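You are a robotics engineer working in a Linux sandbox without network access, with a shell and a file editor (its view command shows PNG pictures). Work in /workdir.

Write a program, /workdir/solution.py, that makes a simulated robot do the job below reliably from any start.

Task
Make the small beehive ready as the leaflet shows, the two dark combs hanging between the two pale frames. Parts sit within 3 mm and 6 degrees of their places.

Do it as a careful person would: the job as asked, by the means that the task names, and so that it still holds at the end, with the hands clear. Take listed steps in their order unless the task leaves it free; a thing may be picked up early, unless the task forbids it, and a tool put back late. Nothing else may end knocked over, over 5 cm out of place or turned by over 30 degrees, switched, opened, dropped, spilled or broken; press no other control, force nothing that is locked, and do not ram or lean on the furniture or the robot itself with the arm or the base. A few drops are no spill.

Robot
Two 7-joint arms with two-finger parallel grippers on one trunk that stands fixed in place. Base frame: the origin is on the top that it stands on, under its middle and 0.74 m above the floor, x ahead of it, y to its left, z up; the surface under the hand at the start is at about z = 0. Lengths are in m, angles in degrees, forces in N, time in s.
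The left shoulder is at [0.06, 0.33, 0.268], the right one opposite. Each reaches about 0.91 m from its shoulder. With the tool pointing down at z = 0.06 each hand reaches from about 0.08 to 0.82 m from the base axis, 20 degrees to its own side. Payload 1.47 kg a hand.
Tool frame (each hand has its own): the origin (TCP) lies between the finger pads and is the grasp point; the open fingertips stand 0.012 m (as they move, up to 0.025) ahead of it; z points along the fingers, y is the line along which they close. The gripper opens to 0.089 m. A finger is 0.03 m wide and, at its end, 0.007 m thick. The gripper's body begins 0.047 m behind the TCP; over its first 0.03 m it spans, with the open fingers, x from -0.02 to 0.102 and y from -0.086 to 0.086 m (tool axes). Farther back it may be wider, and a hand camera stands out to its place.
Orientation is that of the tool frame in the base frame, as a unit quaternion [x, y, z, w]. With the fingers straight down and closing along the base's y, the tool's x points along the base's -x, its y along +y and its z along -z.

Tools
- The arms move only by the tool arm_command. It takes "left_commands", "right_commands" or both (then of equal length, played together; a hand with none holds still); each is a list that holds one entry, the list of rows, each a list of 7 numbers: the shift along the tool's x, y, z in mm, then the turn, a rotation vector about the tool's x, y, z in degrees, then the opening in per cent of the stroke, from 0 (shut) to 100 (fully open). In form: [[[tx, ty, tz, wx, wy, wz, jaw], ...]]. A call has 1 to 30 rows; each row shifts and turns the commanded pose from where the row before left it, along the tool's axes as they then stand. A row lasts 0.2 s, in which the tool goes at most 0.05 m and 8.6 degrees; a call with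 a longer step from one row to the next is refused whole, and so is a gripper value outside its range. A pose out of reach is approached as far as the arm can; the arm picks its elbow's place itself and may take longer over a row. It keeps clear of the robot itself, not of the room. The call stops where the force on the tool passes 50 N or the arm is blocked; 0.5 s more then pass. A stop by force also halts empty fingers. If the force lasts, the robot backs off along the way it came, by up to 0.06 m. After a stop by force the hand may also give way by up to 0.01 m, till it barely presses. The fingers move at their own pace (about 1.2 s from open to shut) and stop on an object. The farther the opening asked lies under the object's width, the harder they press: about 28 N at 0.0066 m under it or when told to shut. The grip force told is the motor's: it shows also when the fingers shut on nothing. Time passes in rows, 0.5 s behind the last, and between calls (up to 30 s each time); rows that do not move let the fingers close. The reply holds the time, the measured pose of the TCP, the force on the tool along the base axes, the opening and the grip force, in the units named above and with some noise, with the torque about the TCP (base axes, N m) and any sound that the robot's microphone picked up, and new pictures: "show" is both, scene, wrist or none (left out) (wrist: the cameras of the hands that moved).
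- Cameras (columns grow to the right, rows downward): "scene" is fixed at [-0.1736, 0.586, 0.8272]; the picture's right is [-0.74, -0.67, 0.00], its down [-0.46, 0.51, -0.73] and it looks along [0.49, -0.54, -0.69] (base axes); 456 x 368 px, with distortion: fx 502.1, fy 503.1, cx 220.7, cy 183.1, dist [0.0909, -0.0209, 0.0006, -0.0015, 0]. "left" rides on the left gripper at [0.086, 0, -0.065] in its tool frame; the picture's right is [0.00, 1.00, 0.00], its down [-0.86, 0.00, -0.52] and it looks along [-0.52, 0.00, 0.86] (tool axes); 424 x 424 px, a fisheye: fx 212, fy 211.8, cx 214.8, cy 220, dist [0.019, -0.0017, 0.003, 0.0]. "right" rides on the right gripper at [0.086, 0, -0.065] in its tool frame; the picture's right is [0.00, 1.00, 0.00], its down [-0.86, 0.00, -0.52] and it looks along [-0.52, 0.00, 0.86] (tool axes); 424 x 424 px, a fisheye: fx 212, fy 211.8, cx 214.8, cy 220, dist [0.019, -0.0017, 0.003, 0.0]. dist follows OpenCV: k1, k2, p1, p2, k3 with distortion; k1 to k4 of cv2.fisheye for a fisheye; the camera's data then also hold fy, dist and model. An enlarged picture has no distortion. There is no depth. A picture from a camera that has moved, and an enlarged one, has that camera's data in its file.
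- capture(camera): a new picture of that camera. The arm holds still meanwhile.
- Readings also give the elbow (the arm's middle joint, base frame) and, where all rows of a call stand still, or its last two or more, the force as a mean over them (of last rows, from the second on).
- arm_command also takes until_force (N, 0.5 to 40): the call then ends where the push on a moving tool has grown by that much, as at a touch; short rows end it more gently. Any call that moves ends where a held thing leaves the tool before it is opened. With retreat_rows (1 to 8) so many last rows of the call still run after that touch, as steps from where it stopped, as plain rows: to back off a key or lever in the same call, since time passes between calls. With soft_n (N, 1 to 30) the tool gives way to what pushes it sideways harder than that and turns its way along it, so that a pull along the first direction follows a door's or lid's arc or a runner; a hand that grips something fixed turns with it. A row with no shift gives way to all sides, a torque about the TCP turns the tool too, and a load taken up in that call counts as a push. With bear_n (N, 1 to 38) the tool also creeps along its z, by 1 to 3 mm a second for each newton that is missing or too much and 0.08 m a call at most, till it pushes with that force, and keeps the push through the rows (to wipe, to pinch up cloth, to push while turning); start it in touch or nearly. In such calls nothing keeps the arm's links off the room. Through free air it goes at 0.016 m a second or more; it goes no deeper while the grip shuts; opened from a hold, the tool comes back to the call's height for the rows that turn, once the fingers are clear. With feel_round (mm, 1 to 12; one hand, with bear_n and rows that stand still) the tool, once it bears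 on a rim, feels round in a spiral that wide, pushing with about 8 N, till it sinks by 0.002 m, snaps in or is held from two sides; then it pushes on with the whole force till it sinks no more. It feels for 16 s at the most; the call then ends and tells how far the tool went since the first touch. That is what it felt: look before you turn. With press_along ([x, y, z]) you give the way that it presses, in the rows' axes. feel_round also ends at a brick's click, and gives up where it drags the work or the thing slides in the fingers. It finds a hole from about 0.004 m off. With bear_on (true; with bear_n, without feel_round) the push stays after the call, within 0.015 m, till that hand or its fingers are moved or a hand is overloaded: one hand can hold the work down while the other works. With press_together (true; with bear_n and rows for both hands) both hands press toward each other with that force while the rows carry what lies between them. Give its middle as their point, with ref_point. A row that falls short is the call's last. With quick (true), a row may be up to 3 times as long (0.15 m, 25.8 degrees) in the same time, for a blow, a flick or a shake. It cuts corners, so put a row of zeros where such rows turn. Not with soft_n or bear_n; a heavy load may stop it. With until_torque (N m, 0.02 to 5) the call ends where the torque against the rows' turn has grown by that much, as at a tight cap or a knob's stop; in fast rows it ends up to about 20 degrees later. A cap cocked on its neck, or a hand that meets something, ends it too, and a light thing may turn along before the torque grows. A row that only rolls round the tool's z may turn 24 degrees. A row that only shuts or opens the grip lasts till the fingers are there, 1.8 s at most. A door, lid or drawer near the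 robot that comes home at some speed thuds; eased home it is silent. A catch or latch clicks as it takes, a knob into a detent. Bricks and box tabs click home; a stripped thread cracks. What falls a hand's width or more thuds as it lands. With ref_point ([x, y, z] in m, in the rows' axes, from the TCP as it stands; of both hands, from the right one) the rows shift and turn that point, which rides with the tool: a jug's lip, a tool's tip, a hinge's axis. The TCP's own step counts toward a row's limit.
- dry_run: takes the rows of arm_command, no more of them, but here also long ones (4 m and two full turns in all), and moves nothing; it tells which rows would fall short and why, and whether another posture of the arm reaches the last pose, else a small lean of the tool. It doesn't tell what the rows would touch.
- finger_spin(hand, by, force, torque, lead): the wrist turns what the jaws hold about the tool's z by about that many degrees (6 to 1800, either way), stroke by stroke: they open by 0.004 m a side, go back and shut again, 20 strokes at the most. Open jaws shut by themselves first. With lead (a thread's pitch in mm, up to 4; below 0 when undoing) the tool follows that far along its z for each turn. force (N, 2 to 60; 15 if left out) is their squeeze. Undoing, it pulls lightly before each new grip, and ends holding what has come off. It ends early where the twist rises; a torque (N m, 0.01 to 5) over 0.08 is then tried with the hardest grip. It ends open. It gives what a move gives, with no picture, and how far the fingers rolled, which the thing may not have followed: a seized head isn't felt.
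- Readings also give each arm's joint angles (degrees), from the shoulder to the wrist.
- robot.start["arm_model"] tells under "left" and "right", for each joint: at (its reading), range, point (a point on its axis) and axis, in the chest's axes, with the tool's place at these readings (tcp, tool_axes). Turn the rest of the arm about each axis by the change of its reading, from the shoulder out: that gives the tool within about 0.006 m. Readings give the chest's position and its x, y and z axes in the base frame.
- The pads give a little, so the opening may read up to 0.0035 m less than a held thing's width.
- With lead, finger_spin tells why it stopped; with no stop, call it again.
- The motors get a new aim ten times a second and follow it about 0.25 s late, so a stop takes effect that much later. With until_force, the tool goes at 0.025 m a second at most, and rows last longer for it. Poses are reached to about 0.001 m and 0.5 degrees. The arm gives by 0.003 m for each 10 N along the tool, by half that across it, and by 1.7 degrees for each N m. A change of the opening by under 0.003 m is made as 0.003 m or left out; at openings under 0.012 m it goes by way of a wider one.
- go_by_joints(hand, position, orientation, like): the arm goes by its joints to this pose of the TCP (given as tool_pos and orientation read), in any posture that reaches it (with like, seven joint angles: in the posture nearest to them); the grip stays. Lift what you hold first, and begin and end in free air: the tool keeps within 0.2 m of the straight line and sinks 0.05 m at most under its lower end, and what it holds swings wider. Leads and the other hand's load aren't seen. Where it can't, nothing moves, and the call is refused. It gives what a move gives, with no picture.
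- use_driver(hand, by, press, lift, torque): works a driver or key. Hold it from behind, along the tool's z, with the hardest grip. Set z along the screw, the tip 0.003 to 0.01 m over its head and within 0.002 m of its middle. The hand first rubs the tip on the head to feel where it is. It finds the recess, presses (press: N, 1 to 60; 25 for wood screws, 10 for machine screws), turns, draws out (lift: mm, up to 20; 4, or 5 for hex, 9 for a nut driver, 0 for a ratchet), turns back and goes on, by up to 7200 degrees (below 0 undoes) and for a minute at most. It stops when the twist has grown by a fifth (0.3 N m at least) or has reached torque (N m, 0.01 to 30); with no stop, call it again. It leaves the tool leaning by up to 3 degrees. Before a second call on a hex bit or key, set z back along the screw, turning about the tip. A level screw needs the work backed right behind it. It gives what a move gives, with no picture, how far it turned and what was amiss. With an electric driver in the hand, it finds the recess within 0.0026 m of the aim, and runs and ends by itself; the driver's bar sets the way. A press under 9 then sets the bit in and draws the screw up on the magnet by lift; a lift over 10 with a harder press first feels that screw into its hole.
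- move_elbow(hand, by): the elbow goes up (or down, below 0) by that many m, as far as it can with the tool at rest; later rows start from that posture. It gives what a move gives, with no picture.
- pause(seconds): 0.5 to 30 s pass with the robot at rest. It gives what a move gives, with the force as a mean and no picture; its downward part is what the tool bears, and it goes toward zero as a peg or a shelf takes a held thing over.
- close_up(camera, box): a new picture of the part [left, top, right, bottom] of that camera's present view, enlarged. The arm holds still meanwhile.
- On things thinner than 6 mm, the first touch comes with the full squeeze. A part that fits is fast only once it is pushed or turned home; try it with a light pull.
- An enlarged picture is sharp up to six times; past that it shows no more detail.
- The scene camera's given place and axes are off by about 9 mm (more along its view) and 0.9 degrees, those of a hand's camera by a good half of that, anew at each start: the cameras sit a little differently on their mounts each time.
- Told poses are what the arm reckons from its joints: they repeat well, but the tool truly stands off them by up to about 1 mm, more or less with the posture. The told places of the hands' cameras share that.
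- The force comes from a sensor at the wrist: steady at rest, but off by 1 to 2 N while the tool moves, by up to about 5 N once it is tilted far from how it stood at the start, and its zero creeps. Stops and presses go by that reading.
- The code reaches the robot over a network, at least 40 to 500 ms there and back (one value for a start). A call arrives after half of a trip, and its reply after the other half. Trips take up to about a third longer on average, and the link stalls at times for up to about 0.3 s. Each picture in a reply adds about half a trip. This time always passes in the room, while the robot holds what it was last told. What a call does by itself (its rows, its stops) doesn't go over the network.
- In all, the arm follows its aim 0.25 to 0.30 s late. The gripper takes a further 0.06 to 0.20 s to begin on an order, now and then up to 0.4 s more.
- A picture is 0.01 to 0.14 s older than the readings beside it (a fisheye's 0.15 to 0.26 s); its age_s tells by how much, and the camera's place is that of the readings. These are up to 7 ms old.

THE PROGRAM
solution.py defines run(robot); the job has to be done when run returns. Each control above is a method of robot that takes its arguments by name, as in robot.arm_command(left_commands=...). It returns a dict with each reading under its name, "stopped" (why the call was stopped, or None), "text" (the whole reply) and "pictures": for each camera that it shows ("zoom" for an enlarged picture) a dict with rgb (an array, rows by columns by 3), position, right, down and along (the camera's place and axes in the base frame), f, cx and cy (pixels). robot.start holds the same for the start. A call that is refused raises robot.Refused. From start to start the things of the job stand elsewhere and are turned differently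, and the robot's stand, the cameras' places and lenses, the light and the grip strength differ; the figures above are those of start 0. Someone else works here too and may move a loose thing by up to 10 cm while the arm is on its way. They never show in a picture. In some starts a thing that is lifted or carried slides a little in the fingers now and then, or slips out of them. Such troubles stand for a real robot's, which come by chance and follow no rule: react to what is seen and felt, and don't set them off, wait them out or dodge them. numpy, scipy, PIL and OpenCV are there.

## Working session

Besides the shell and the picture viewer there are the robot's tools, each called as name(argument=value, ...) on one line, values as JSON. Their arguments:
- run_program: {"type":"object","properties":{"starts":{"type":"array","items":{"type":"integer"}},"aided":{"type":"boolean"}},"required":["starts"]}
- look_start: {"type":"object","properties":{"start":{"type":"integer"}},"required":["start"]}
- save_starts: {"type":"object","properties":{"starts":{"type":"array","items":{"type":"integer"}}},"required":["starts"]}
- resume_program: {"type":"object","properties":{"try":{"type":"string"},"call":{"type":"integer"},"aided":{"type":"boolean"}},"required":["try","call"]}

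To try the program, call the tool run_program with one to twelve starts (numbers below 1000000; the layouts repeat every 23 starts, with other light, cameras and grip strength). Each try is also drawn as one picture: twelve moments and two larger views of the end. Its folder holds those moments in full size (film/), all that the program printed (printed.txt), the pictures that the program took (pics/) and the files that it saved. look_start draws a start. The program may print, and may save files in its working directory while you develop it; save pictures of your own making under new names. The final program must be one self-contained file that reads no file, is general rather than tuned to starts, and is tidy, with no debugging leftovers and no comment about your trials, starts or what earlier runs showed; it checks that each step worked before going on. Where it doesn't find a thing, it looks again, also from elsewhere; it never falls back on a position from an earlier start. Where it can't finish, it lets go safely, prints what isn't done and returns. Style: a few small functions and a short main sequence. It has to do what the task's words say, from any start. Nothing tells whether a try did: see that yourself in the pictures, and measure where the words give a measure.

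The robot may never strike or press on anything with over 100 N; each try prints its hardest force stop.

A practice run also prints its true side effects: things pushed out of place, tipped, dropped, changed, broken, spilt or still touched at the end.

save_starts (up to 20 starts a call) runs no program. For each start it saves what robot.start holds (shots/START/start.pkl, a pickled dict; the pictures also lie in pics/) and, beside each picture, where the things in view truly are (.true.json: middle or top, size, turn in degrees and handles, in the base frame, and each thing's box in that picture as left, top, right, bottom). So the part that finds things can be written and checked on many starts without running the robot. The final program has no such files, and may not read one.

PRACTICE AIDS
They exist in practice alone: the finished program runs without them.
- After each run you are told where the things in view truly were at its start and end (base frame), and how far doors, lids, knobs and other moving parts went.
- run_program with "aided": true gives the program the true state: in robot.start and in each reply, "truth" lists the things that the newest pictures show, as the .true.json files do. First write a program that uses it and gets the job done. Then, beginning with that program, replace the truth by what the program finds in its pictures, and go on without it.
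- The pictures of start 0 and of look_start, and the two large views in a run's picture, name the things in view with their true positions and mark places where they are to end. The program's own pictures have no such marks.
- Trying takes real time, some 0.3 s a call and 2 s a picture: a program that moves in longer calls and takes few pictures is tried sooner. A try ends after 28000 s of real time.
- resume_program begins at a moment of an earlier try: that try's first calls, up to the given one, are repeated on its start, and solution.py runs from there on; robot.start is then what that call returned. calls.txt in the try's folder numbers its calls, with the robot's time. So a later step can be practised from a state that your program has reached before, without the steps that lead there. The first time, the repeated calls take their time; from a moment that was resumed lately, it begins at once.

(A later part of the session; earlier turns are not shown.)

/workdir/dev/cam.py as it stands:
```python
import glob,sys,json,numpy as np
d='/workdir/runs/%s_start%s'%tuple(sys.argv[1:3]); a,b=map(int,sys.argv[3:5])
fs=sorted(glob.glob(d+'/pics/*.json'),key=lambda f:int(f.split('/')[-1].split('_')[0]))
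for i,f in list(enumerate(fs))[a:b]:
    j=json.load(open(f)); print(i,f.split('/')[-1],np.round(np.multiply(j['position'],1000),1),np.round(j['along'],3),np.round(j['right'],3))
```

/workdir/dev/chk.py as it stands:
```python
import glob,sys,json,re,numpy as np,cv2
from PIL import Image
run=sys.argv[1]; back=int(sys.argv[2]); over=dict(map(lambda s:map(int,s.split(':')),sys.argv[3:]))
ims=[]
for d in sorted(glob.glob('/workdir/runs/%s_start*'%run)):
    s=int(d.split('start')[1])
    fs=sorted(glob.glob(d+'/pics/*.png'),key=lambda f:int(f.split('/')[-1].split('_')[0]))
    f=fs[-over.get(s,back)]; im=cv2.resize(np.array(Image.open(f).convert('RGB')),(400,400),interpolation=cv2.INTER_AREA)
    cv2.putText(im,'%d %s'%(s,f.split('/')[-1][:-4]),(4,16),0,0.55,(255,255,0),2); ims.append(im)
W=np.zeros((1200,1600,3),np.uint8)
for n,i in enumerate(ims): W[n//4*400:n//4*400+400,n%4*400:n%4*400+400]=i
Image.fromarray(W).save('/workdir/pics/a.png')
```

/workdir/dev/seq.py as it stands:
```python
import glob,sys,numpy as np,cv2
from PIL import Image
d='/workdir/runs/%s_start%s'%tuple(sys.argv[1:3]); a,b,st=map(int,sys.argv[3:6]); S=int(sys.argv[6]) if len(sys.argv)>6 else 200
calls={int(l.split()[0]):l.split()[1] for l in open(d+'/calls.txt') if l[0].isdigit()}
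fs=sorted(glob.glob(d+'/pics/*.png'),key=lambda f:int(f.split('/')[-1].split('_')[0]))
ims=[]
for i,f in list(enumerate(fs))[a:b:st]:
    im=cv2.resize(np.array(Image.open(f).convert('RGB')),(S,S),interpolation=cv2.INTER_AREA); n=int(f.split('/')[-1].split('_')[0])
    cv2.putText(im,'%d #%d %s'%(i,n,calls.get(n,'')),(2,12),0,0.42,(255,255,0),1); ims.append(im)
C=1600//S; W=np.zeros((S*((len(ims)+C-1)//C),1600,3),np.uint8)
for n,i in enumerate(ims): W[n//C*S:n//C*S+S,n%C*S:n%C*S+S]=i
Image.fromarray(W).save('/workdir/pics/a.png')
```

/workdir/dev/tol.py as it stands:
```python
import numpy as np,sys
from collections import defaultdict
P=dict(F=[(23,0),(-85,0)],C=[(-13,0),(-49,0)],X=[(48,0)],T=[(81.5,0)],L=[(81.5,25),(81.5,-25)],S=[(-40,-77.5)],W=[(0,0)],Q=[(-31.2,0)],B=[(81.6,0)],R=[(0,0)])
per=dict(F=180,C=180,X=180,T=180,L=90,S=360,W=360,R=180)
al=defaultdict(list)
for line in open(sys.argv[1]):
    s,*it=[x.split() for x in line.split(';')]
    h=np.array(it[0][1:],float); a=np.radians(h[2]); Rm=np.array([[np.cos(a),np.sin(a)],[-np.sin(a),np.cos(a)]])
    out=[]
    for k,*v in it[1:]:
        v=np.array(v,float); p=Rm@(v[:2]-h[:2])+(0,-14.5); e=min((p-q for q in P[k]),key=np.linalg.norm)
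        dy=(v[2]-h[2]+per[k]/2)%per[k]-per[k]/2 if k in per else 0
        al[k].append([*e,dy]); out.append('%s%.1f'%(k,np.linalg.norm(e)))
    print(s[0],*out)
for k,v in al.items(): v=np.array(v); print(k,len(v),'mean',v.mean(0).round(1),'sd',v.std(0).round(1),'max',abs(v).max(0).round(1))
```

View /workdir/pics/a.png

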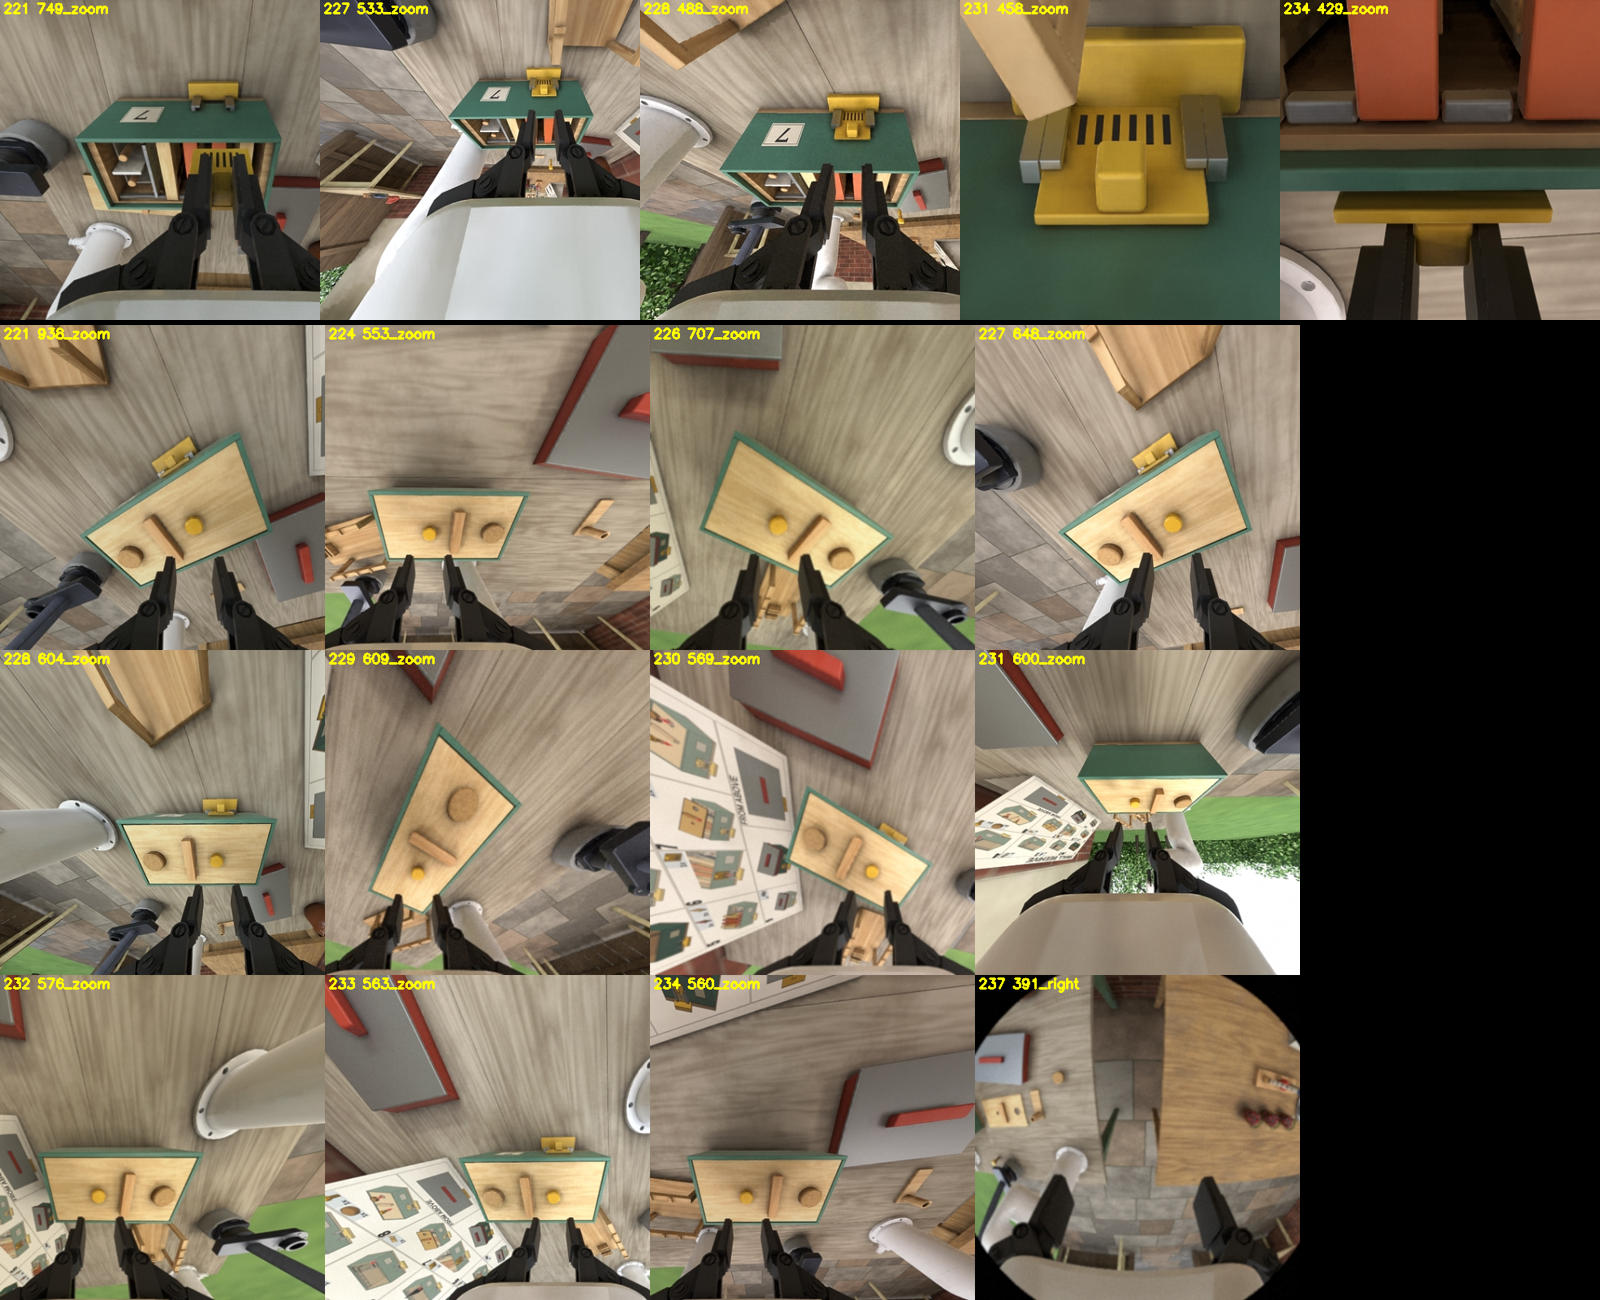

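```bash
cd /workdir; diff old/solution_038.py solution.py; cp solution.py old/solution_040.py; cp -r src old/src_040
```

```text
215c215
<               period=90)
---
>               period=90, rests=[turn("z", yaw) for yaw in (0, 30, 60)])     # its stem fits at any turn
1244c1244,1245
<         self.base, self.entry, self.slack, self.tried, self.origin = base, entry, slack, [], None
---
>         self.base, self.entry, self.slack = base, entry, slack
>         self.tried, self.origin, self.puts = [], None, 0     # grasps tried, where it lay, tries with this grip
1487c1488
<         arm.load, arm.grasp = part, grasp
---
>         arm.load, arm.grasp, part.puts = part, grasp, 0
1541a1543
>         part.puts += 1
1689c1691
<             if arm.load and (isinstance(trouble, Refusal) or arm.grasp not in GRASPS[arm.load.shape]):
---
>             if arm.load and (isinstance(trouble, Refusal) or part.puts > 3 or arm.grasp not in GRASPS[part.shape]):
```

run_program(starts=[240,241,242,243,245,246,248,258,259,260,261,262])

```text
start 240: the program ran to its end; ended at 1002 s after 565 calls; force stops 0; side effects: none; picture: runs/040_start240/film.png
truly, at the start (base frame, m): hive box middle [0.345, -0.215, 0.06], turned -170.0 degrees; foundation frame middle [0.213, 0.004, 0.062], turned -74.0 degrees; comb frame middle [0.191, 0.081, 0.062], turned -74.0 degrees; comb frame middle [0.224, -0.035, 0.062], turned -74.0 degrees; foundation frame middle [0.202, 0.042, 0.062], turned -74.0 degrees; queen excluder middle [0.178, 0.127, 0.061], turned -74.0 degrees; entrance slide middle [0.464, 0.229, 0.005], turned -141.0 degrees; feeder trough middle [0.46, 0.022, 0.049], turned -176.0 degrees; cork float middle [0.475, -0.071, 0.045], turned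 99.0 degrees; cork float middle [0.175, 0.281, 0.045], turned 47.0 degrees; crown board middle [0.275, -0.49, 0.012], turned -90.0 degrees; queen cage middle [0.242, -0.67, 0.027], turned -75.0 degrees; feed bung middle [0.11, -0.518, 0.01], turned 7.0 degrees; hive roof middle [0.447, -0.528, 0.029], turned -86.0 degrees; leaflet middle [0.689, -0.191, 0.133], turned -90.0 degrees; frame holder middle [0.197, 0.061, 0.051], turned -74.0 degrees
truly, at the end (base frame, m): hive box middle [0.345, -0.215, 0.06], turned -170.0 degrees; foundation frame middle [0.431, -0.214, 0.066], turned -170.0 degrees; comb frame middle [0.395, -0.221, 0.066], turned -170.0 degrees; comb frame middle [0.36, -0.228, 0.066], turned 10.0 degrees; foundation frame middle [0.325, -0.233, 0.066], turned 9.0 degrees; queen excluder middle [0.3, -0.237, 0.061], turned -171.0 degrees; entrance slide middle [0.373, -0.145, 0.042], turned -170.0 degrees; feeder trough middle [0.268, -0.243, 0.061], turned 10.0 degrees; cork float middle [0.264, -0.219, 0.061], turned -170.0 degrees; cork float middle [0.271, -0.267, 0.061], turned -170.0 degrees; crown board middle [0.346, -0.229, 0.124], turned -170.0 degrees; queen cage middle [0.378, -0.224, 0.106], turned -35.0 degrees; feed bung middle [0.266, -0.242, 0.123], turned 105.0 degrees; hive roof middle [0.347, -0.229, 0.135], turned 10.0 degrees; cage holder middle [0.282, -0.644, 0.025], turned -91.0 degrees

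start 241: the program ran to its end; ended at 940 s after 543 calls; force stops 0; side effects: none; picture: runs/040_start241/film.png
truly, at the start (base frame, m): hive box middle [0.328, 0.115, 0.06], turned -13.0 degrees; foundation frame middle [0.268, 0.317, 0.062], turned -77.0 degrees; comb frame middle [0.25, 0.395, 0.062], turned -77.0 degrees; comb frame middle [0.276, 0.278, 0.062], turned -77.0 degrees; foundation frame middle [0.259, 0.356, 0.062], turned -77.0 degrees; queen excluder middle [0.24, 0.442, 0.061], turned -77.0 degrees; entrance slide middle [0.371, 0.559, 0.005], turned -12.0 degrees; feeder trough middle [0.41, 0.471, 0.049], turned 93.0 degrees; cork float middle [0.463, 0.355, 0.045], turned -109.0 degrees; cork float middle [0.471, 0.285, 0.045], turned 59.0 degrees; crown board middle [0.281, -0.172, 0.012], turned -90.0 degrees; queen cage middle [0.359, -0.406, 0.027], turned 88.0 degrees; feed bung middle [0.126, -0.064, 0.01], turned 168.0 degrees; hive roof middle [0.518, -0.157, 0.029], turned -168.0 degrees; frame holder middle [0.255, 0.376, 0.051], turned -77.0 degrees; leaflet middle [0.651, 0.187, 0.133], turned -88.0 degrees
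truly, at the end (base frame, m): hive box middle [0.328, 0.115, 0.06], turned -13.0 degrees; foundation frame middle [0.249, 0.147, 0.066], turned 167.0 degrees; comb frame middle [0.319, 0.132, 0.066], turned -13.0 degrees; comb frame middle [0.283, 0.14, 0.066], turned -13.0 degrees; foundation frame middle [0.354, 0.124, 0.066], turned -13.0 degrees; entrance slide middle [0.275, 0.062, 0.042], turned -13.0 degrees; feeder trough middle [0.41, 0.111, 0.061], turned 167.0 degrees; crown board middle [0.331, 0.129, 0.124], turned -13.0 degrees; feed bung middle [0.41, 0.112, 0.123], turned 159.0 degrees; hive roof middle [0.331, 0.129, 0.135], turned 167.0 degrees; cherry jar middle [0.265, -1.04, 0.041], turned -10.0 degrees

start 242: the program ran to its end; ended at 1402 s after 774 calls; force stops 0; side effects: none; picture: runs/040_start242/film.png
truly, at the start (base frame, m): hive box middle [0.246, 0.094, 0.06], turned -28.0 degrees; foundation frame middle [0.335, 0.336, 0.062], turned -87.0 degrees; comb frame middle [0.331, 0.416, 0.062], turned -87.0 degrees; comb frame middle [0.337, 0.296, 0.062], turned -87.0 degrees; foundation frame middle [0.333, 0.376, 0.062], turned -87.0 degrees; queen excluder middle [0.329, 0.464, 0.061], turned -87.0 degrees; entrance slide middle [0.305, 0.586, 0.005], turned -132.0 degrees; feeder trough middle [0.467, 0.09, 0.049], turned 143.0 degrees; cork float middle [0.167, 0.438, 0.045], turned -81.0 degrees; cork float middle [0.475, 0.488, 0.045], turned 148.0 degrees; crown board middle [0.275, -0.19, 0.012], turned -90.0 degrees; queen cage middle [0.116, -0.216, 0.027], turned 128.0 degrees; feed bung middle [0.27, -0.41, 0.01], turned -114.0 degrees; hive roof middle [0.457, -0.209, 0.029], turned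 -100.0 degrees; frame holder middle [0.332, 0.396, 0.051], turned -87.0 degrees; leaflet middle [0.649, 0.236, 0.133], turned -89.0 degrees
truly, at the end (base frame, m): hive box middle [0.246, 0.094, 0.06], turned -28.0 degrees; entrance slide middle [0.181, 0.056, 0.042], turned -28.0 degrees; feeder trough middle [0.325, 0.068, 0.061], turned 152.0 degrees; cork float middle [0.337, 0.089, 0.061], turned 62.0 degrees; crown board middle [0.252, 0.106, 0.124], turned -28.0 degrees; queen cage middle [0.225, 0.121, 0.106], turned -109.0 degrees; feed bung middle [0.323, 0.068, 0.123], turned 81.0 degrees; hive roof middle [0.254, 0.106, 0.135], turned 153.0 degrees; cherry jar middle [0.265, -1.04, 0.041], turned -10.0 degrees
comb: it slipped out of the fingers
crown board: it is not where it was
feed bung: it slipped out of the fingers

start 243: the program ran to its end; ended at 1085 s after 627 calls; force stops 0; side effects: none; picture: runs/040_start243/film.png
truly, at the start (base frame, m): hive box middle [0.248, 0.117, 0.06], turned 25.0 degrees; foundation frame middle [0.273, 0.362, 0.062], turned -73.0 degrees; comb frame middle [0.25, 0.439, 0.062], turned -73.0 degrees; comb frame middle [0.285, 0.324, 0.062], turned -73.0 degrees; foundation frame middle [0.262, 0.401, 0.062], turned -73.0 degrees; queen excluder middle [0.236, 0.485, 0.061], turned -73.0 degrees; entrance slide middle [0.53, 0.446, 0.005], turned 165.0 degrees; feeder trough middle [0.461, 0.343, 0.049], turned -14.0 degrees; cork float middle [0.437, 0.625, 0.045], turned 128.0 degrees; cork float middle [0.565, 0.536, 0.045], turned -16.0 degrees; crown board middle [0.285, -0.186, 0.012], turned -83.0 degrees; queen cage middle [0.154, -0.081, 0.027], turned -46.0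 degrees; feed bung middle [0.166, -0.192, 0.01], turned 112.0 degrees; hive roof middle [0.466, -0.198, 0.029], turned -86.0 degrees; frame holder middle [0.256, 0.42, 0.051], turned -73.0 degrees; leaflet middle [0.672, 0.176, 0.133], turned -89.0 degrees
truly, at the end (base frame, m): hive box middle [0.248, 0.117, 0.06], turned 25.0 degrees; foundation frame middle [0.165, 0.095, 0.066], turned -155.0 degrees; comb frame middle [0.231, 0.125, 0.066], turned -155.0 degrees; comb frame middle [0.197, 0.11, 0.066], turned -155.0 degrees; foundation frame middle [0.262, 0.14, 0.066], turned -155.0 degrees; entrance slide middle [0.238, 0.043, 0.042], turned 25.0 degrees; feeder trough middle [0.315, 0.165, 0.061], turned -155.0 degrees; crown board middle [0.242, 0.13, 0.124], turned 25.0 degrees; queen cage middle [0.215, 0.117, 0.106], turned 40.0 degrees; hive roof middle [0.241, 0.13, 0.135], turned -155.0 degrees; cherry jar middle [0.265, -1.04, 0.041], turned -10.0 degrees
entrance slide: it slipped out of the fingers
crown board: it is not where it was

start 245: the program ran to its end; ended at 1641 s after 895 calls; force stops 0; side effects: none; picture: runs/040_start245/film.png
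truly, at the start (base frame, m): hive box middle [0.261, -0.145, 0.06], turned -10.0 degrees; foundation frame middle [0.258, 0.06, 0.062], turned -85.0 degrees; comb frame middle [0.251, 0.14, 0.062], turned -85.0 degrees; comb frame middle [0.261, 0.021, 0.062], turned -85.0 degrees; foundation frame middle [0.255, 0.1, 0.062], turned -85.0 degrees; queen excluder middle [0.247, 0.188, 0.061], turned -85.0 degrees; entrance slide middle [0.217, 0.322, 0.005], turned -85.0 degrees; feeder trough middle [0.393, 0.041, 0.049], turned -171.0 degrees; cork float middle [0.067, 0.124, 0.045], turned 75.0 degrees; cork float middle [0.392, 0.261, 0.045], turned -87.0 degrees; crown board middle [0.218, -0.439, 0.012], turned -88.0 degrees; queen cage middle [0.244, -0.65, 0.027], turned 4.0 degrees; hive roof middle [0.422, -0.513, 0.029], turned 77.0 degrees; leaflet middle [0.586, -0.06, 0.133], turned -79.0 degrees; frame holder middle [0.253, 0.12, 0.051], turned -85.0 degrees
truly, at the end (base frame, m): hive box middle [0.26, -0.145, 0.06], turned -10.0 degrees; foundation frame middle [0.179, -0.115, 0.066], turned -10.0 degrees; comb frame middle [0.215, -0.122, 0.066], turned -10.0 degrees; comb frame middle [0.25, -0.128, 0.066], turned 170.0 degrees; foundation frame middle [0.286, -0.134, 0.066], turned 170.0 degrees; queen excluder middle [0.31, -0.139, 0.061], turned -10.0 degrees; entrance slide middle [0.21, -0.2, 0.042], turned -10.0 degrees; feeder trough middle [0.343, -0.145, 0.061], turned 170.0 degrees; cork float middle [0.339, -0.17, 0.061], turned 80.0 degrees; cork float middle [0.347, -0.122, 0.061], turned -100.0 degrees; crown board middle [0.262, -0.13, 0.124], turned -10.0 degrees; queen cage middle [0.233, -0.124, 0.106], turned -145.0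 degrees; hive roof middle [0.263, -0.131, 0.135], turned -10.0 degrees; cage holder middle [0.232, -0.595, 0.025], turned -90.0 degrees
float: it slipped out of the fingers
comb: it slipped out of the fingers
pale frame: it is not where it was
pale frame: it slipped out of the fingers

start 246: the program ran to its end; ended at 943 s after 550 calls; force stops 0; side effects: none; picture: runs/040_start246/film.png
truly, at the start (base frame, m): hive box middle [0.321, -0.018, 0.06], turned -1.0 degrees; foundation frame middle [0.243, 0.16, 0.062], turned -82.0 degrees; comb frame middle [0.231, 0.239, 0.062], turned -82.0 degrees; comb frame middle [0.249, 0.12, 0.062], turned -82.0 degrees; foundation frame middle [0.237, 0.199, 0.062], turned -82.0 degrees; queen excluder middle [0.224, 0.286, 0.061], turned -82.0 degrees; entrance slide middle [0.459, 0.131, 0.005], turned 41.0 degrees; feeder trough middle [0.326, 0.457, 0.049], turned 46.0 degrees; cork float middle [0.439, 0.254, 0.045], turned -157.0 degrees; cork float middle [0.355, 0.368, 0.045], turned -90.0 degrees; crown board middle [0.263, -0.266, 0.012], turned -87.0 degrees; queen cage middle [0.177, -0.527, 0.027], turned 155.0 degrees; feed bung middle [0.178, -0.443, 0.01], turned 110.0 degrees; hive roof middle [0.538, -0.327, 0.029], turned -168.0 degrees; frame holder middle [0.234, 0.219, 0.051], turned -82.0 degrees; leaflet middle [0.615, 0.058, 0.133], turned -89.0 degrees
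truly, at the end (base frame, m): hive box middle [0.321, -0.017, 0.06], turned -1.0 degrees; foundation frame middle [0.344, -0.003, 0.066], turned 179.0 degrees; comb frame middle [0.273, -0.002, 0.066], turned -1.0 degrees; comb frame middle [0.308, -0.002, 0.066], turned 179.0 degrees; foundation frame middle [0.236, -0.001, 0.066], turned 179.0 degrees; entrance slide middle [0.28, -0.08, 0.042], turned -1.0 degrees; feeder trough middle [0.402, -0.005, 0.061], turned -1.0 degrees; crown board middle [0.322, -0.003, 0.124], turned -1.0 degrees; hive roof middle [0.321, -0.004, 0.135], turned 179.0 degrees

start 248: the program ran to its end; ended at 921 s after 576 calls; force stops 0; side effects: none; picture: runs/040_start248/film.png
truly, at the start (base frame, m): hive box middle [0.337, -0.234, 0.06], turned -9.0 degrees; foundation frame middle [0.257, -0.036, 0.062], turned -93.0 degrees; comb frame middle [0.261, 0.044, 0.062], turned -93.0 degrees; comb frame middle [0.255, -0.076, 0.062], turned -93.0 degrees; foundation frame middle [0.259, 0.004, 0.062], turned -93.0 degrees; queen excluder middle [0.264, 0.092, 0.061], turned -93.0 degrees; entrance slide middle [0.271, 0.207, 0.005], turned -64.0 degrees; feeder trough middle [0.414, 0.037, 0.049], turned 18.0 degrees; cork float middle [0.091, -0.156, 0.045], turned 56.0 degrees; cork float middle [0.084, -0.041, 0.045], turned -86.0 degrees; crown board middle [0.079, -0.492, 0.012], turned -4.0 degrees; queen cage middle [0.168, -0.376, 0.027], turned -99.0 degrees; feed bung middle [0.273, -0.752, 0.01], turned 143.0 degrees; hive roof middle [0.405, -0.607, 0.029], turned 89.0 degrees; leaflet middle [0.601, -0.208, 0.133], turned -88.0 degrees; frame holder middle [0.26, 0.024, 0.051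], turned -93.0 degrees
truly, at the end (base frame, m): hive box middle [0.337, -0.234, 0.06], turned -9.0 degrees; foundation frame middle [0.361, -0.223, 0.066], turned -9.0 degrees; comb frame middle [0.291, -0.212, 0.066], turned -9.0 degrees; comb frame middle [0.326, -0.218, 0.066], turned -9.0 degrees; foundation frame middle [0.255, -0.206, 0.066], turned -9.0 degrees; queen excluder middle [0.386, -0.226, 0.061], turned -9.0 degrees; entrance slide middle [0.286, -0.29, 0.042], turned -10.0 degrees; feeder trough middle [0.42, -0.233, 0.061], turned -9.0 degrees; cork float middle [0.425, -0.207, 0.061], turned 80.0 degrees; cork float middle [0.416, -0.258, 0.061], turned -99.0 degrees; crown board middle [0.34, -0.218, 0.124], turned -9.0 degrees; queen cage middle [0.31, -0.213, 0.106], turned -23.0 degrees; feed bung middle [0.42, -0.23, 0.123], turned 15.0 degrees; hive roof middle [0.34, -0.22, 0.135], turned 171.0 degrees; cage holder middle [0.232, -0.695, 0.025], turned -90.0 degrees
float: the right arm has no free way

start 258: the program ran to its end; ended at 1352 s after 659 calls; force stops 0; side effects: none; picture: runs/040_start258/film.png
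truly, at the start (base frame, m): hive box middle [0.349, -0.192, 0.06], turned 91.0 degrees; foundation frame middle [0.294, 0.039, 0.062], turned -86.0 degrees; comb frame middle [0.288, 0.118, 0.062], turned -86.0 degrees; comb frame middle [0.297, -0.001, 0.062], turned -86.0 degrees; foundation frame middle [0.291, 0.078, 0.062], turned -86.0 degrees; queen excluder middle [0.284, 0.166, 0.061], turned -86.0 degrees; entrance slide middle [0.489, 0.157, 0.005], turned -71.0 degrees; feeder trough middle [0.415, 0.001, 0.049], turned -9.0 degrees; cork float middle [0.104, -0.042, 0.045], turned 49.0 degrees; cork float middle [0.382, 0.313, 0.045], turned -97.0 degrees; crown board middle [0.273, -0.48, 0.012], turned -88.0 degrees; queen cage middle [0.32, -0.682, 0.035], turned 169.0 degrees; feed bung middle [0.151, -0.472, 0.01], turned 8.0 degrees; hive roof middle [0.448, -0.58, 0.029], turned -88.0 degrees; leaflet middle [0.615, -0.161, 0.133], turned -78.0 degrees; frame holder middle [0.289, 0.098, 0.051], turned -86.0 degrees
truly, at the end (base frame, m): hive box middle [0.349, -0.192, 0.06], turned 91.0 degrees; comb frame middle [0.335, -0.241, 0.066], turned 91.0 degrees; foundation frame middle [0.334, -0.169, 0.066], turned 91.0 degrees; entrance slide middle [0.413, -0.231, 0.042], turned 91.0 degrees; feeder trough middle [0.335, -0.111, 0.061], turned 91.0 degrees; crown board middle [0.334, -0.193, 0.124], turned 91.0 degrees; queen cage middle [0.334, -0.223, 0.106], turned 106.0 degrees; feed bung middle [0.334, -0.112, 0.123], turned -52.0 degrees; hive roof middle [0.334, -0.191, 0.135], turned -90.0 degrees; cage holder middle [0.268, -0.673, 0.025], turned -82.0 degrees
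feed bung: it slipped out of the fingers

start 259: the program ran to its end; ended at 1343 s after 658 calls; force stops 0; side effects: none; picture: runs/040_start259/film.png
truly, at the start (base frame, m): hive box middle [0.217, 0.088, 0.06], turned -103.0 degrees; foundation frame middle [0.291, 0.305, 0.062], turned -92.0 degrees; comb frame middle [0.294, 0.385, 0.062], turned -92.0 degrees; comb frame middle [0.29, 0.265, 0.062], turned -92.0 degrees; foundation frame middle [0.293, 0.345, 0.062], turned -92.0 degrees; queen excluder middle [0.295, 0.433, 0.061], turned -92.0 degrees; entrance slide middle [0.183, 0.403, 0.005], turned 57.0 degrees; feeder trough middle [0.209, 0.593, 0.049], turned 175.0 degrees; cork float middle [0.419, 0.119, 0.045], turned -28.0 degrees; cork float middle [0.35, 0.534, 0.045], turned -101.0 degrees; crown board middle [0.291, -0.19, 0.012], turned -91.0 degrees; queen cage middle [0.266, -0.419, 0.027], turned -60.0 degrees; feed bung middle [0.113, -0.133, 0.01], turned 141.0 degrees; hive roof middle [0.453, -0.215, 0.029], turned 90.0 degrees; leaflet middle [0.665, 0.116, 0.133], turned -91.0 degrees; frame holder middle [0.293, 0.365, 0.051], turned -92.0 degrees
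truly, at the end (base frame, m): hive box middle [0.216, 0.087, 0.06], turned -103.0 degrees; foundation frame middle [0.25, 0.166, 0.066], turned -103.0 degrees; comb frame middle [0.234, 0.097, 0.066], turned -104.0 degrees; comb frame middle [0.241, 0.133, 0.066], turned 77.0 degrees; foundation frame middle [0.226, 0.061, 0.066], turned -103.0 degrees; entrance slide middle [0.164, 0.141, 0.042], turned -103.0 degrees; feeder trough middle [0.212, 0.004, 0.061], turned 77.0 degrees; cork float middle [0.186, 0.009, 0.061], turned 167.0 degrees; crown board middle [0.231, 0.085, 0.124], turned -103.0 degrees; feed bung middle [0.213, 0.005, 0.123], turned -116.0 degrees; hive roof middle [0.231, 0.084, 0.135], turned -103.0 degrees; cherry jar middle [0.265, -1.04, 0.041], turned -10.0 degrees
entrance slide: it slipped out of the fingers

start 260: the program ran to its end; ended at 1098 s after 631 calls; force stops 0; side effects: none; picture: runs/040_start260/film.png
truly, at the start (base frame, m): hive box middle [0.314, 0.2, 0.06], turned -164.0 degrees; foundation frame middle [0.28, 0.42, 0.062], turned -90.0 degrees; comb frame middle [0.28, 0.5, 0.062], turned -90.0 degrees; comb frame middle [0.28, 0.38, 0.062], turned -90.0 degrees; foundation frame middle [0.28, 0.46, 0.062], turned -90.0 degrees; queen excluder middle [0.28, 0.548, 0.061], turned -90.0 degrees; entrance slide middle [0.174, 0.472, 0.005], turned -176.0 degrees; feeder trough middle [0.412, 0.416, 0.049], turned -11.0 degrees; cork float middle [0.484, 0.596, 0.045], turned 93.0 degrees; cork float middle [0.502, 0.367, 0.045], turned -124.0 degrees; crown board middle [0.271, -0.065, 0.012], turned -91.0 degrees; queen cage middle [0.054, 0.079, 0.027], turned -138.0 degrees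; feed bung middle [0.365, -0.347, 0.01], turned -174.0 degrees; hive roof middle [0.47, -0.11, 0.029], turned -103.0 degrees; frame holder middle [0.28, 0.48, 0.051], turned -90.0 degrees; leaflet middle [0.672, 0.304, 0.133], turned -83.0 degrees
truly, at the end (base frame, m): hive box middle [0.314, 0.2, 0.06], turned -164.0 degrees; entrance slide middle [0.336, 0.272, 0.042], turned -164.0 degrees; hive roof middle [0.317, 0.185, 0.135], turned 16.0 degrees; cherry jar middle [0.265, -0.94, 0.041], turned -10.0 degrees; boiler thermometer middle [0.39, -0.98, 0.102], turned -90.0 degrees; cherry jar middle [0.265, -1.03, 0.041], turned -50.0 degrees

start 261: the program ran to its end; ended at 1001 s after 572 calls; force stops 0; side effects: none; picture: runs/040_start261/film.png
truly, at the start (base frame, m): hive box middle [0.278, -0.025, 0.06], turned 4.0 degrees; foundation frame middle [0.29, 0.199, 0.062], turned -103.0 degrees; comb frame middle [0.308, 0.277, 0.062], turned -103.0 degrees; comb frame middle [0.282, 0.16, 0.062], turned -103.0 degrees; foundation frame middle [0.299, 0.238, 0.062], turned -103.0 degrees; queen excluder middle [0.319, 0.323, 0.061], turned -103.0 degrees; entrance slide middle [0.329, 0.485, 0.005], turned -140.0 degrees; feeder trough middle [0.224, 0.48, 0.049], turned -54.0 degrees; cork float middle [0.473, -0.006, 0.045], turned -124.0 degrees; cork float middle [0.465, 0.204, 0.045], turned -60.0 degrees; crown board middle [0.287, -0.286, 0.012], turned -89.0 degrees; queen cage middle [0.108, -0.446, 0.027], turned 50.0 degrees; feed bung middle [0.117, -0.216, 0.01], turned -89.0 degrees; hive roof middle [0.468, -0.302, 0.029], turned -90.0 degrees; leaflet middle [0.643, 0.099, 0.133], turned -89.0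 degrees; frame holder middle [0.304, 0.257, 0.051], turned -103.0 degrees
truly, at the end (base frame, m): hive box middle [0.278, -0.025, 0.06], turned 4.0 degrees; foundation frame middle [0.192, -0.015, 0.066], turned 4.0 degrees; comb frame middle [0.264, -0.011, 0.066], turned -176.0 degrees; comb frame middle [0.228, -0.014, 0.066], turned -176.0 degrees; foundation frame middle [0.3, -0.01, 0.066], turned 4.0 degrees; queen excluder middle [0.325, -0.006, 0.061], turned -176.0 degrees; entrance slide middle [0.243, -0.091, 0.042], turned 4.0 degrees; feeder trough middle [0.357, -0.006, 0.061], turned -176.0 degrees; cork float middle [0.356, 0.016, 0.061], turned -86.0 degrees; cork float middle [0.36, -0.032, 0.061], turned 4.0 degrees; crown board middle [0.277, -0.011, 0.124], turned 4.0 degrees; queen cage middle [0.246, -0.014, 0.106], turned 51.0 degrees; feed bung middle [0.358, -0.005, 0.123], turned -27.0 degrees; hive roof middle [0.276, -0.009, 0.135], turned -176.0 degrees

start 262: the program ran to its end; ended at 847 s after 551 calls; force stops 0; side effects: none; picture: runs/040_start262/film.png
truly, at the start (base frame, m): hive box middle [0.262, -0.207, 0.06], turned 90.0 degrees; foundation frame middle [0.146, 0.012, 0.062], turned -97.0 degrees; comb frame middle [0.156, 0.091, 0.062], turned -97.0 degrees; comb frame middle [0.142, -0.028, 0.062], turned -97.0 degrees; foundation frame middle [0.151, 0.052, 0.062], turned -97.0 degrees; queen excluder middle [0.161, 0.139, 0.061], turned -97.0 degrees; entrance slide middle [0.51, 0.05, 0.005], turned 37.0 degrees; feeder trough middle [0.396, 0.025, 0.049], turned 21.0 degrees; cork float middle [0.473, -0.156, 0.045], turned -108.0 degrees; cork float middle [0.268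, 0.267, 0.045], turned 87.0 degrees; crown board middle [0.194, -0.466, 0.012], turned -91.0 degrees; queen cage middle [0.124, -0.615, 0.027], turned -68.0 degrees; feed bung middle [0.411, -0.696, 0.01], turned 55.0 degrees; hive roof middle [0.498, -0.488, 0.029], turned -89.0 degrees; leaflet middle [0.674, -0.074, 0.133], turned -100.0 degrees; cage holder middle [0.282, -0.645, 0.025], turned -90.0 degrees
truly, at the end (base frame, m): hive box middle [0.262, -0.207, 0.06], turned 90.0 degrees; foundation frame middle [0.246, -0.292, 0.066], turned -91.0 degrees; comb frame middle [0.247, -0.219, 0.066], turned 90.0 degrees; comb frame middle [0.247, -0.256, 0.066], turned -90.0 degrees; foundation frame middle [0.247, -0.184, 0.066], turned -90.0 degrees; queen excluder middle [0.246, -0.16, 0.061], turned -90.0 degrees; entrance slide middle [0.325, -0.247, 0.042], turned 89.0 degrees; feeder trough middle [0.248, -0.127, 0.061], turned 90.0 degrees; cork float middle [0.222, -0.126, 0.061], turned 90.0 degrees; cork float middle [0.272, -0.127, 0.061], turned 180.0 degrees; crown board middle [0.247, -0.207, 0.124], turned 90.0 degrees; queen cage middle [0.247, -0.238, 0.106], turned 26.0 degrees; hive roof middle [0.247, -0.207, 0.135], turned 90.0 degrees; cage holder middle [0.282, -0.645, 0.025], turned -90.0 degrees
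```

```bash
cd /workdir; cmp solution.py old/solution_040.py && cmp solution.py runs/040_start240/solution.py && echo "solution.py is the one that ran"; cd dev; cat > end40.txt <<'E'
240;H 345 -215 -170;F 431 -214 -170;C 395 -221 -170;C 360 -228 10;F 325 -233 9;X 300 -237 -171;S 373 -145 -170;T 268 -243 10;L 264 -219 -170;L 271 -267 -170;W 346 -229 -170;Q 378 -224 0;B 266 -242 0;R 347 -229 10
241;H 328 115 -13;F 249 147 167;C 319 132 -13;C 283 140 -13;F 354 124 -13;S 275 62 -13;T 410 111 167;W 331 129 -13;B 410 112 0;R 331 129 167
242;H 246 94 -28;S 181 56 -28;T 325 68 152;L 337 89 62;W 252 106 -28;Q 225 121 0;B 323 68 0;R 254 106 153
243;H 248 117 25;F 165 95 -155;C 231 125 -155;C 197 110 -155;F 262 140 -155;S 238 43 25;T 315 165 -155;W 242 130 25;Q 215 117 0;R 241 130 -155
245;H 260 -145 -10;F 179 -115 -10;C 215 -122 -10;C 250 -128 170;F 286 -134 170;X 310 -139 -10;S 210 -200 -10;T 343 -145 170;L 339 -170 80;L 347 -122 -100;W 262 -130 -10;Q 233 -124 0;R 263 -131 -10
246;H 321 -17 -1;F 344 -3 179;C 273 -2 -1;C 308 -2 179;F 236 -1 179;S 280 -80 -1;T 402 -5 -1;W 322 -3 -1;R 321 -4 179
248;H 337 -234 -9;F 361 -223 -9;C 291 -212 -9;C 326 -218 -9;F 255 -206 -9;X 386 -226 -9;S 286 -290 -10;T 420 -233 -9;L 425 -207 80;L 416 -258 -99;W 340 -218 -9;Q 310 -213 0;B 420 -230 0;R 340 -220 171
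258;H 349 -192 91;C 335 -241 91;F 334 -169 91;S 413 -231 91;T 335 -111 91;W 334 -193 91;Q 334 -223 0;B 334 -112 0;R 334 -191 -90
259;H 216 87 -103;F 250 166 -103;C 234 97 -104;C 241 133 77;F 226 61 -103;S 164 141 -103;T 212 4 77;L 186 9 167;W 231 85 -103;B 213 5 0;R 231 84 -103
260;H 314 200 -164;S 336 272 -164;R 317 185 16
261;H 278 -25 4;F 192 -15 4;C 264 -11 -176;C 228 -14 -176;F 300 -10 4;X 325 -6 -176;S 243 -91 4;T 357 -6 -176;L 356 16 -86;L 360 -32 4;W 277 -11 4;Q 246 -14 0;B 358 -5 0;R 276 -9 -176
262;H 262 -207 90;F 246 -292 -91;C 247 -219 90;C 247 -256 -90;F 247 -184 -90;X 246 -160 -90;S 325 -247 89;T 248 -127 90;L 222 -126 90;L 272 -127 180;W 247 -207 90;Q 247 -238 0;R 247 -207 90
E
python3 tol.py end40.txt; python3 chk.py 040 8
```

```text
solution.py is the one that ran
240 F0.6 C0.8 C1.0 F0.3 X0.7 S1.1 T0.9 L1.1 L1.2 W1.5 Q0.3 B1.9 R0.6
241 F1.4 C0.4 C0.5 F0.3 S0.6 T0.7 W0.3 B1.4 R0.3
242 S1.2 T0.6 L1.7 W1.1 Q0.5 B1.9 R1.4
243 F0.8 C1.0 C0.7 F0.7 S0.4 T0.8 W0.2 Q1.4 R0.9
245 F1.0 C0.8 C0.5 F1.1 X0.2 S0.3 T0.3 L0.8 L1.8 W0.9 Q1.8 R0.6
246 F0.3 C0.8 C0.4 F0.3 S0.7 T1.3 W0.9 R1.5
248 F1.0 C0.1 C0.6 F0.5 X1.4 S1.6 T0.6 L1.5 L0.9 W1.8 Q2.4 B2.4 R0.8
258 C0.4 F0.3 S0.3 T1.9 W0.9 Q1.1 B1.6 R1.3
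259 F0.9 C1.1 C1.5 F1.1 S0.9 T0.4 L1.7 W1.5 B1.4 R0.9
260 S1.0 R1.5
261 F1.5 C0.4 C0.1 F1.1 X1.2 S0.6 T1.7 L4.1 L2.2 W0.5 Q1.3 B0.4 R1.8
262 F1.5 C1.1 C0.5 F0.5 X1.8 S0.0 T1.6 L0.7 L1.6 W0.5 Q0.5 R0.5
F 19 mean [ 0.   0.3 -0.1] sd [0.4 0.7 0.3] max [1.  1.5 1. ]
C 19 mean [ 0.1  0.2 -0.1] sd [0.6 0.4 0.2] max [1.4 0.9 1. ]
X 5 mean [-0.3  0.6 -0.2] sd [0.5 0.8 0.4] max [1.  1.5 1. ]
S 12 mean [-0.2 -0.3 -0.2] sd [0.6 0.4 0.4] max [1.6 1.1 1. ]
T 11 mean [-0.4 -0.4  0. ] sd [0.7 0.7 0. ] max [1.5 1.9 0. ]
L 12 mean [ 0.1 -0.9 -0.1] sd [0.9 1.3 0.3] max [1.5 4.  1. ]
W 11 mean [-0.1  0.1  0. ] sd [0.7 0.8 0. ] max [1.4 1.8 0. ]
Q 8 mean [0.6 0.3 0. ] sd [0.5 1.1 0. ] max [1.3 2.  0. ]
B 7 mean [-0.7  0.1  0. ] sd [0.8 1.4 0. ] max [1.4 2.4 0. ]
R 12 mean [0.3 0.1 0. ] sd [0.8 0.7 0.4] max [1.4 1.6 1. ]
```

View /workdir/pics/a.png

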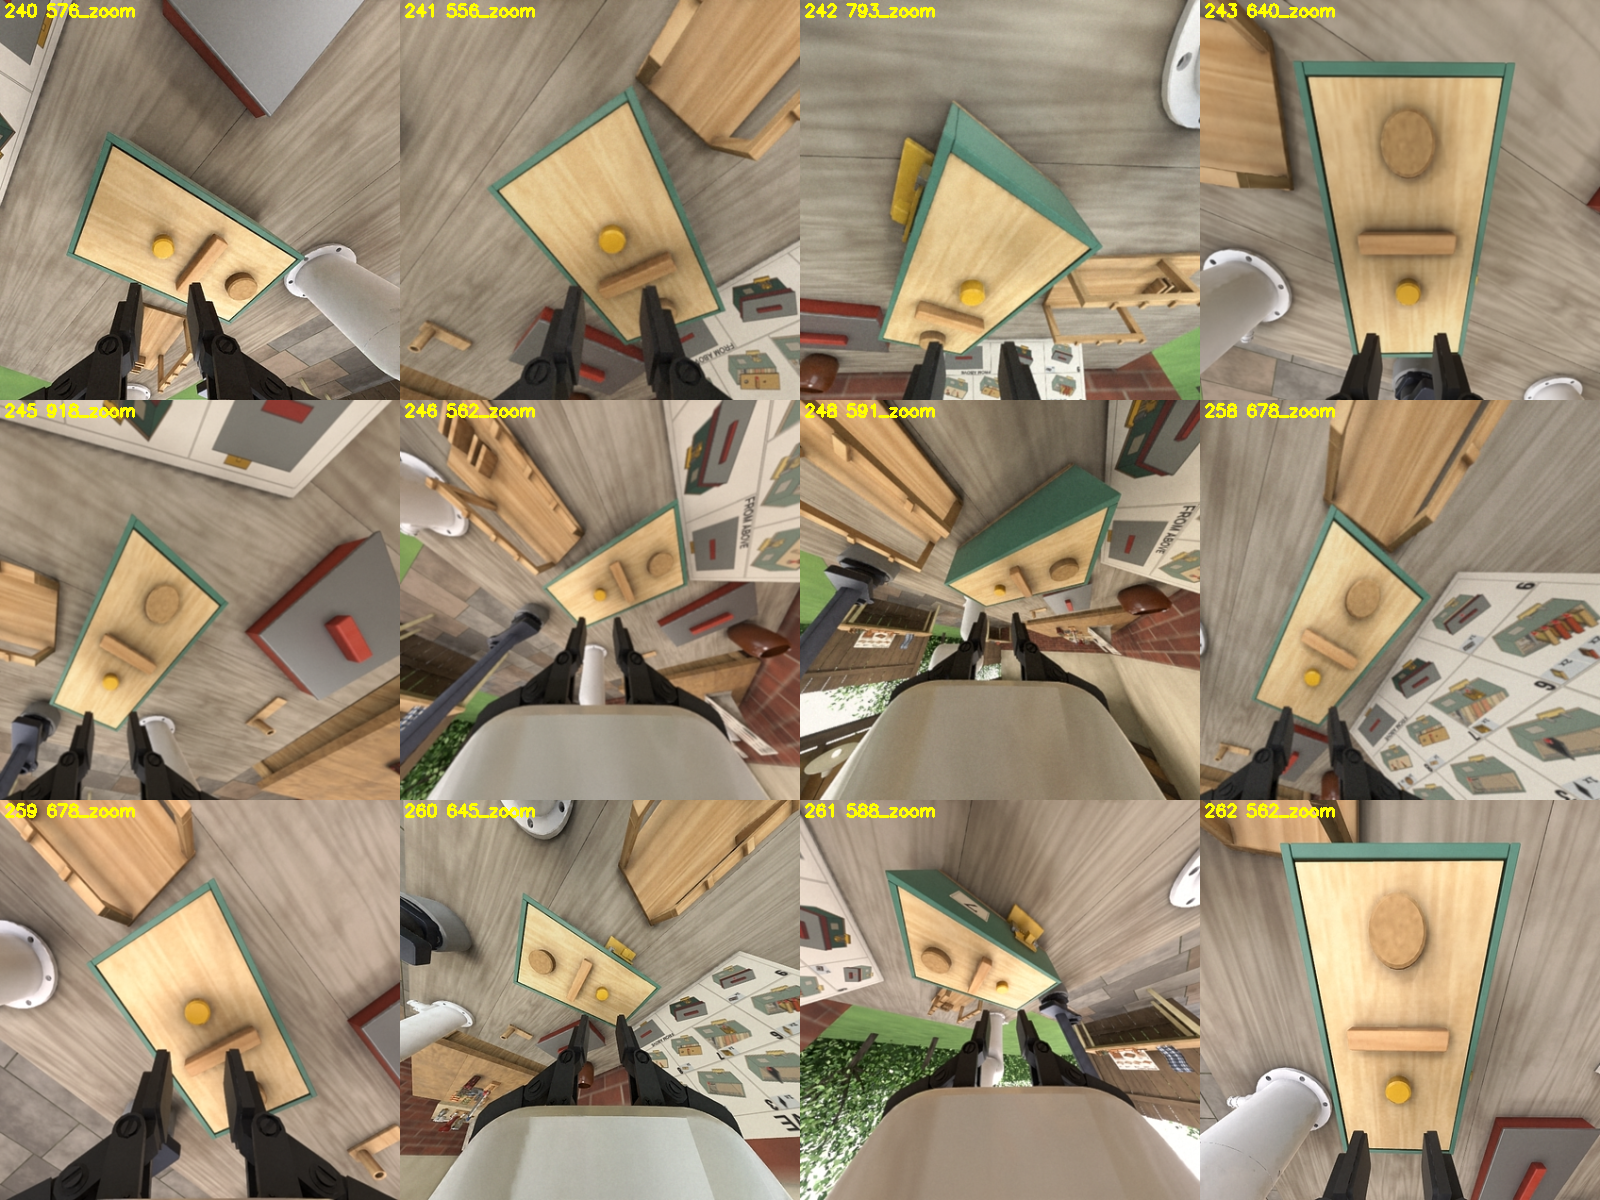

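```bash
cd /workdir/dev; python3 cam.py 040 261 24 50; python3 seq.py 040 261 28 48 1 320
```

```text
24 118_zoom.json [331.7 -93.8 257.6] [-0.039  0.523 -0.851] [-0.998 -0.068  0.003]
25 121_zoom.json [331.7 -93.8 257.6] [-0.039  0.523 -0.851] [-0.998 -0.068  0.003]
26 126_zoom.json [174.  548.2 244.3] [ 0.305 -0.415 -0.857] [0.807 0.59  0.001]
27 130_zoom.json [172.7 549.6 201. ] [ 0.311 -0.42  -0.853] [ 0.802  0.597 -0.001]
28 140_zoom.json [453.6  11.8 327.8] [-0.517 -0.037 -0.855] [ 0.069 -0.998  0.002]
29 143_zoom.json [443.6   0.5 315.6] [-0.517 -0.037 -0.856] [ 0.069 -0.998  0.001]
30 150_zoom.json [443.9   0.8 279.2] [-0.517 -0.037 -0.855] [ 0.069 -0.998  0.002]
31 160_zoom.json [444.2   1.2 256.5] [-0.523 -0.041 -0.851] [ 0.069 -0.998  0.006]
32 162_zoom.json [444.2   1.2 256.5] [-0.523 -0.041 -0.851] [ 0.069 -0.998  0.006]
33 167_zoom.json [424.2 -76.2 244.9] [ 0.294  0.419 -0.859] [-0.821  0.57  -0.003]
34 170_zoom.json [424.4 -76.8 197.2] [ 0.297  0.428 -0.853] [-0.821  0.571  0.001]
35 179_zoom.json [371.5 -57.8 325.6] [-0.032  0.518 -0.855] [-0.998 -0.063 -0.001]
36 182_zoom.json [361.7 -67.3 313.9] [-0.032  0.518 -0.855] [-0.998 -0.063 -0.001]
37 187_zoom.json [361.8 -66.9 249.9] [-0.032  0.518 -0.855] [-0.998 -0.063 -0.001]
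38 200_zoom.json [360.6 -65.2 260.6] [-0.026  0.501 -0.865] [-0.998 -0.054 -0.002]
39 202_zoom.json [360.6 -65.2 260.6] [-0.026  0.501 -0.865] [-0.998 -0.055 -0.002]
40 206_zoom.json [391.5 160.  243.9] [ 0.446  0.259 -0.857] [-0.504  0.864 -0.001]
41 209_zoom.json [390.5 159.1 197.6] [ 0.452  0.263 -0.852] [-0.504  0.864 -0.   ]
42 218_zoom.json [ 374.6 -106.9  325.8] [-0.031  0.514 -0.858] [-0.998 -0.061 -0.   ]
43 221_zoom.json [ 365.2 -116.8  314.1] [-0.032  0.512 -0.858] [-0.998 -0.064 -0.001]
44 226_zoom.json [ 366.1 -116.5  249.9] [-0.036  0.512 -0.858] [-0.997 -0.073 -0.001]
45 236_zoom.json [ 365.2 -115.5  259.7] [-0.034  0.506 -0.862] [-0.997 -0.073 -0.004]
46 238_zoom.json [ 365.2 -115.5  259.7] [-0.034  0.506 -0.862] [-0.997 -0.073 -0.004]
47 246_zoom.json [383.6 217.6 244.7] [-0.504  0.113 -0.856] [-0.224 -0.975  0.003]
48 249_zoom.json [384.9 219.8 222.1] [-0.505  0.11  -0.856] [-0.215 -0.977  0.001]
49 257_zoom.json [305.4  87.4 330.8] [ 0.034 -0.516 -0.856] [0.998 0.064 0.001]
```

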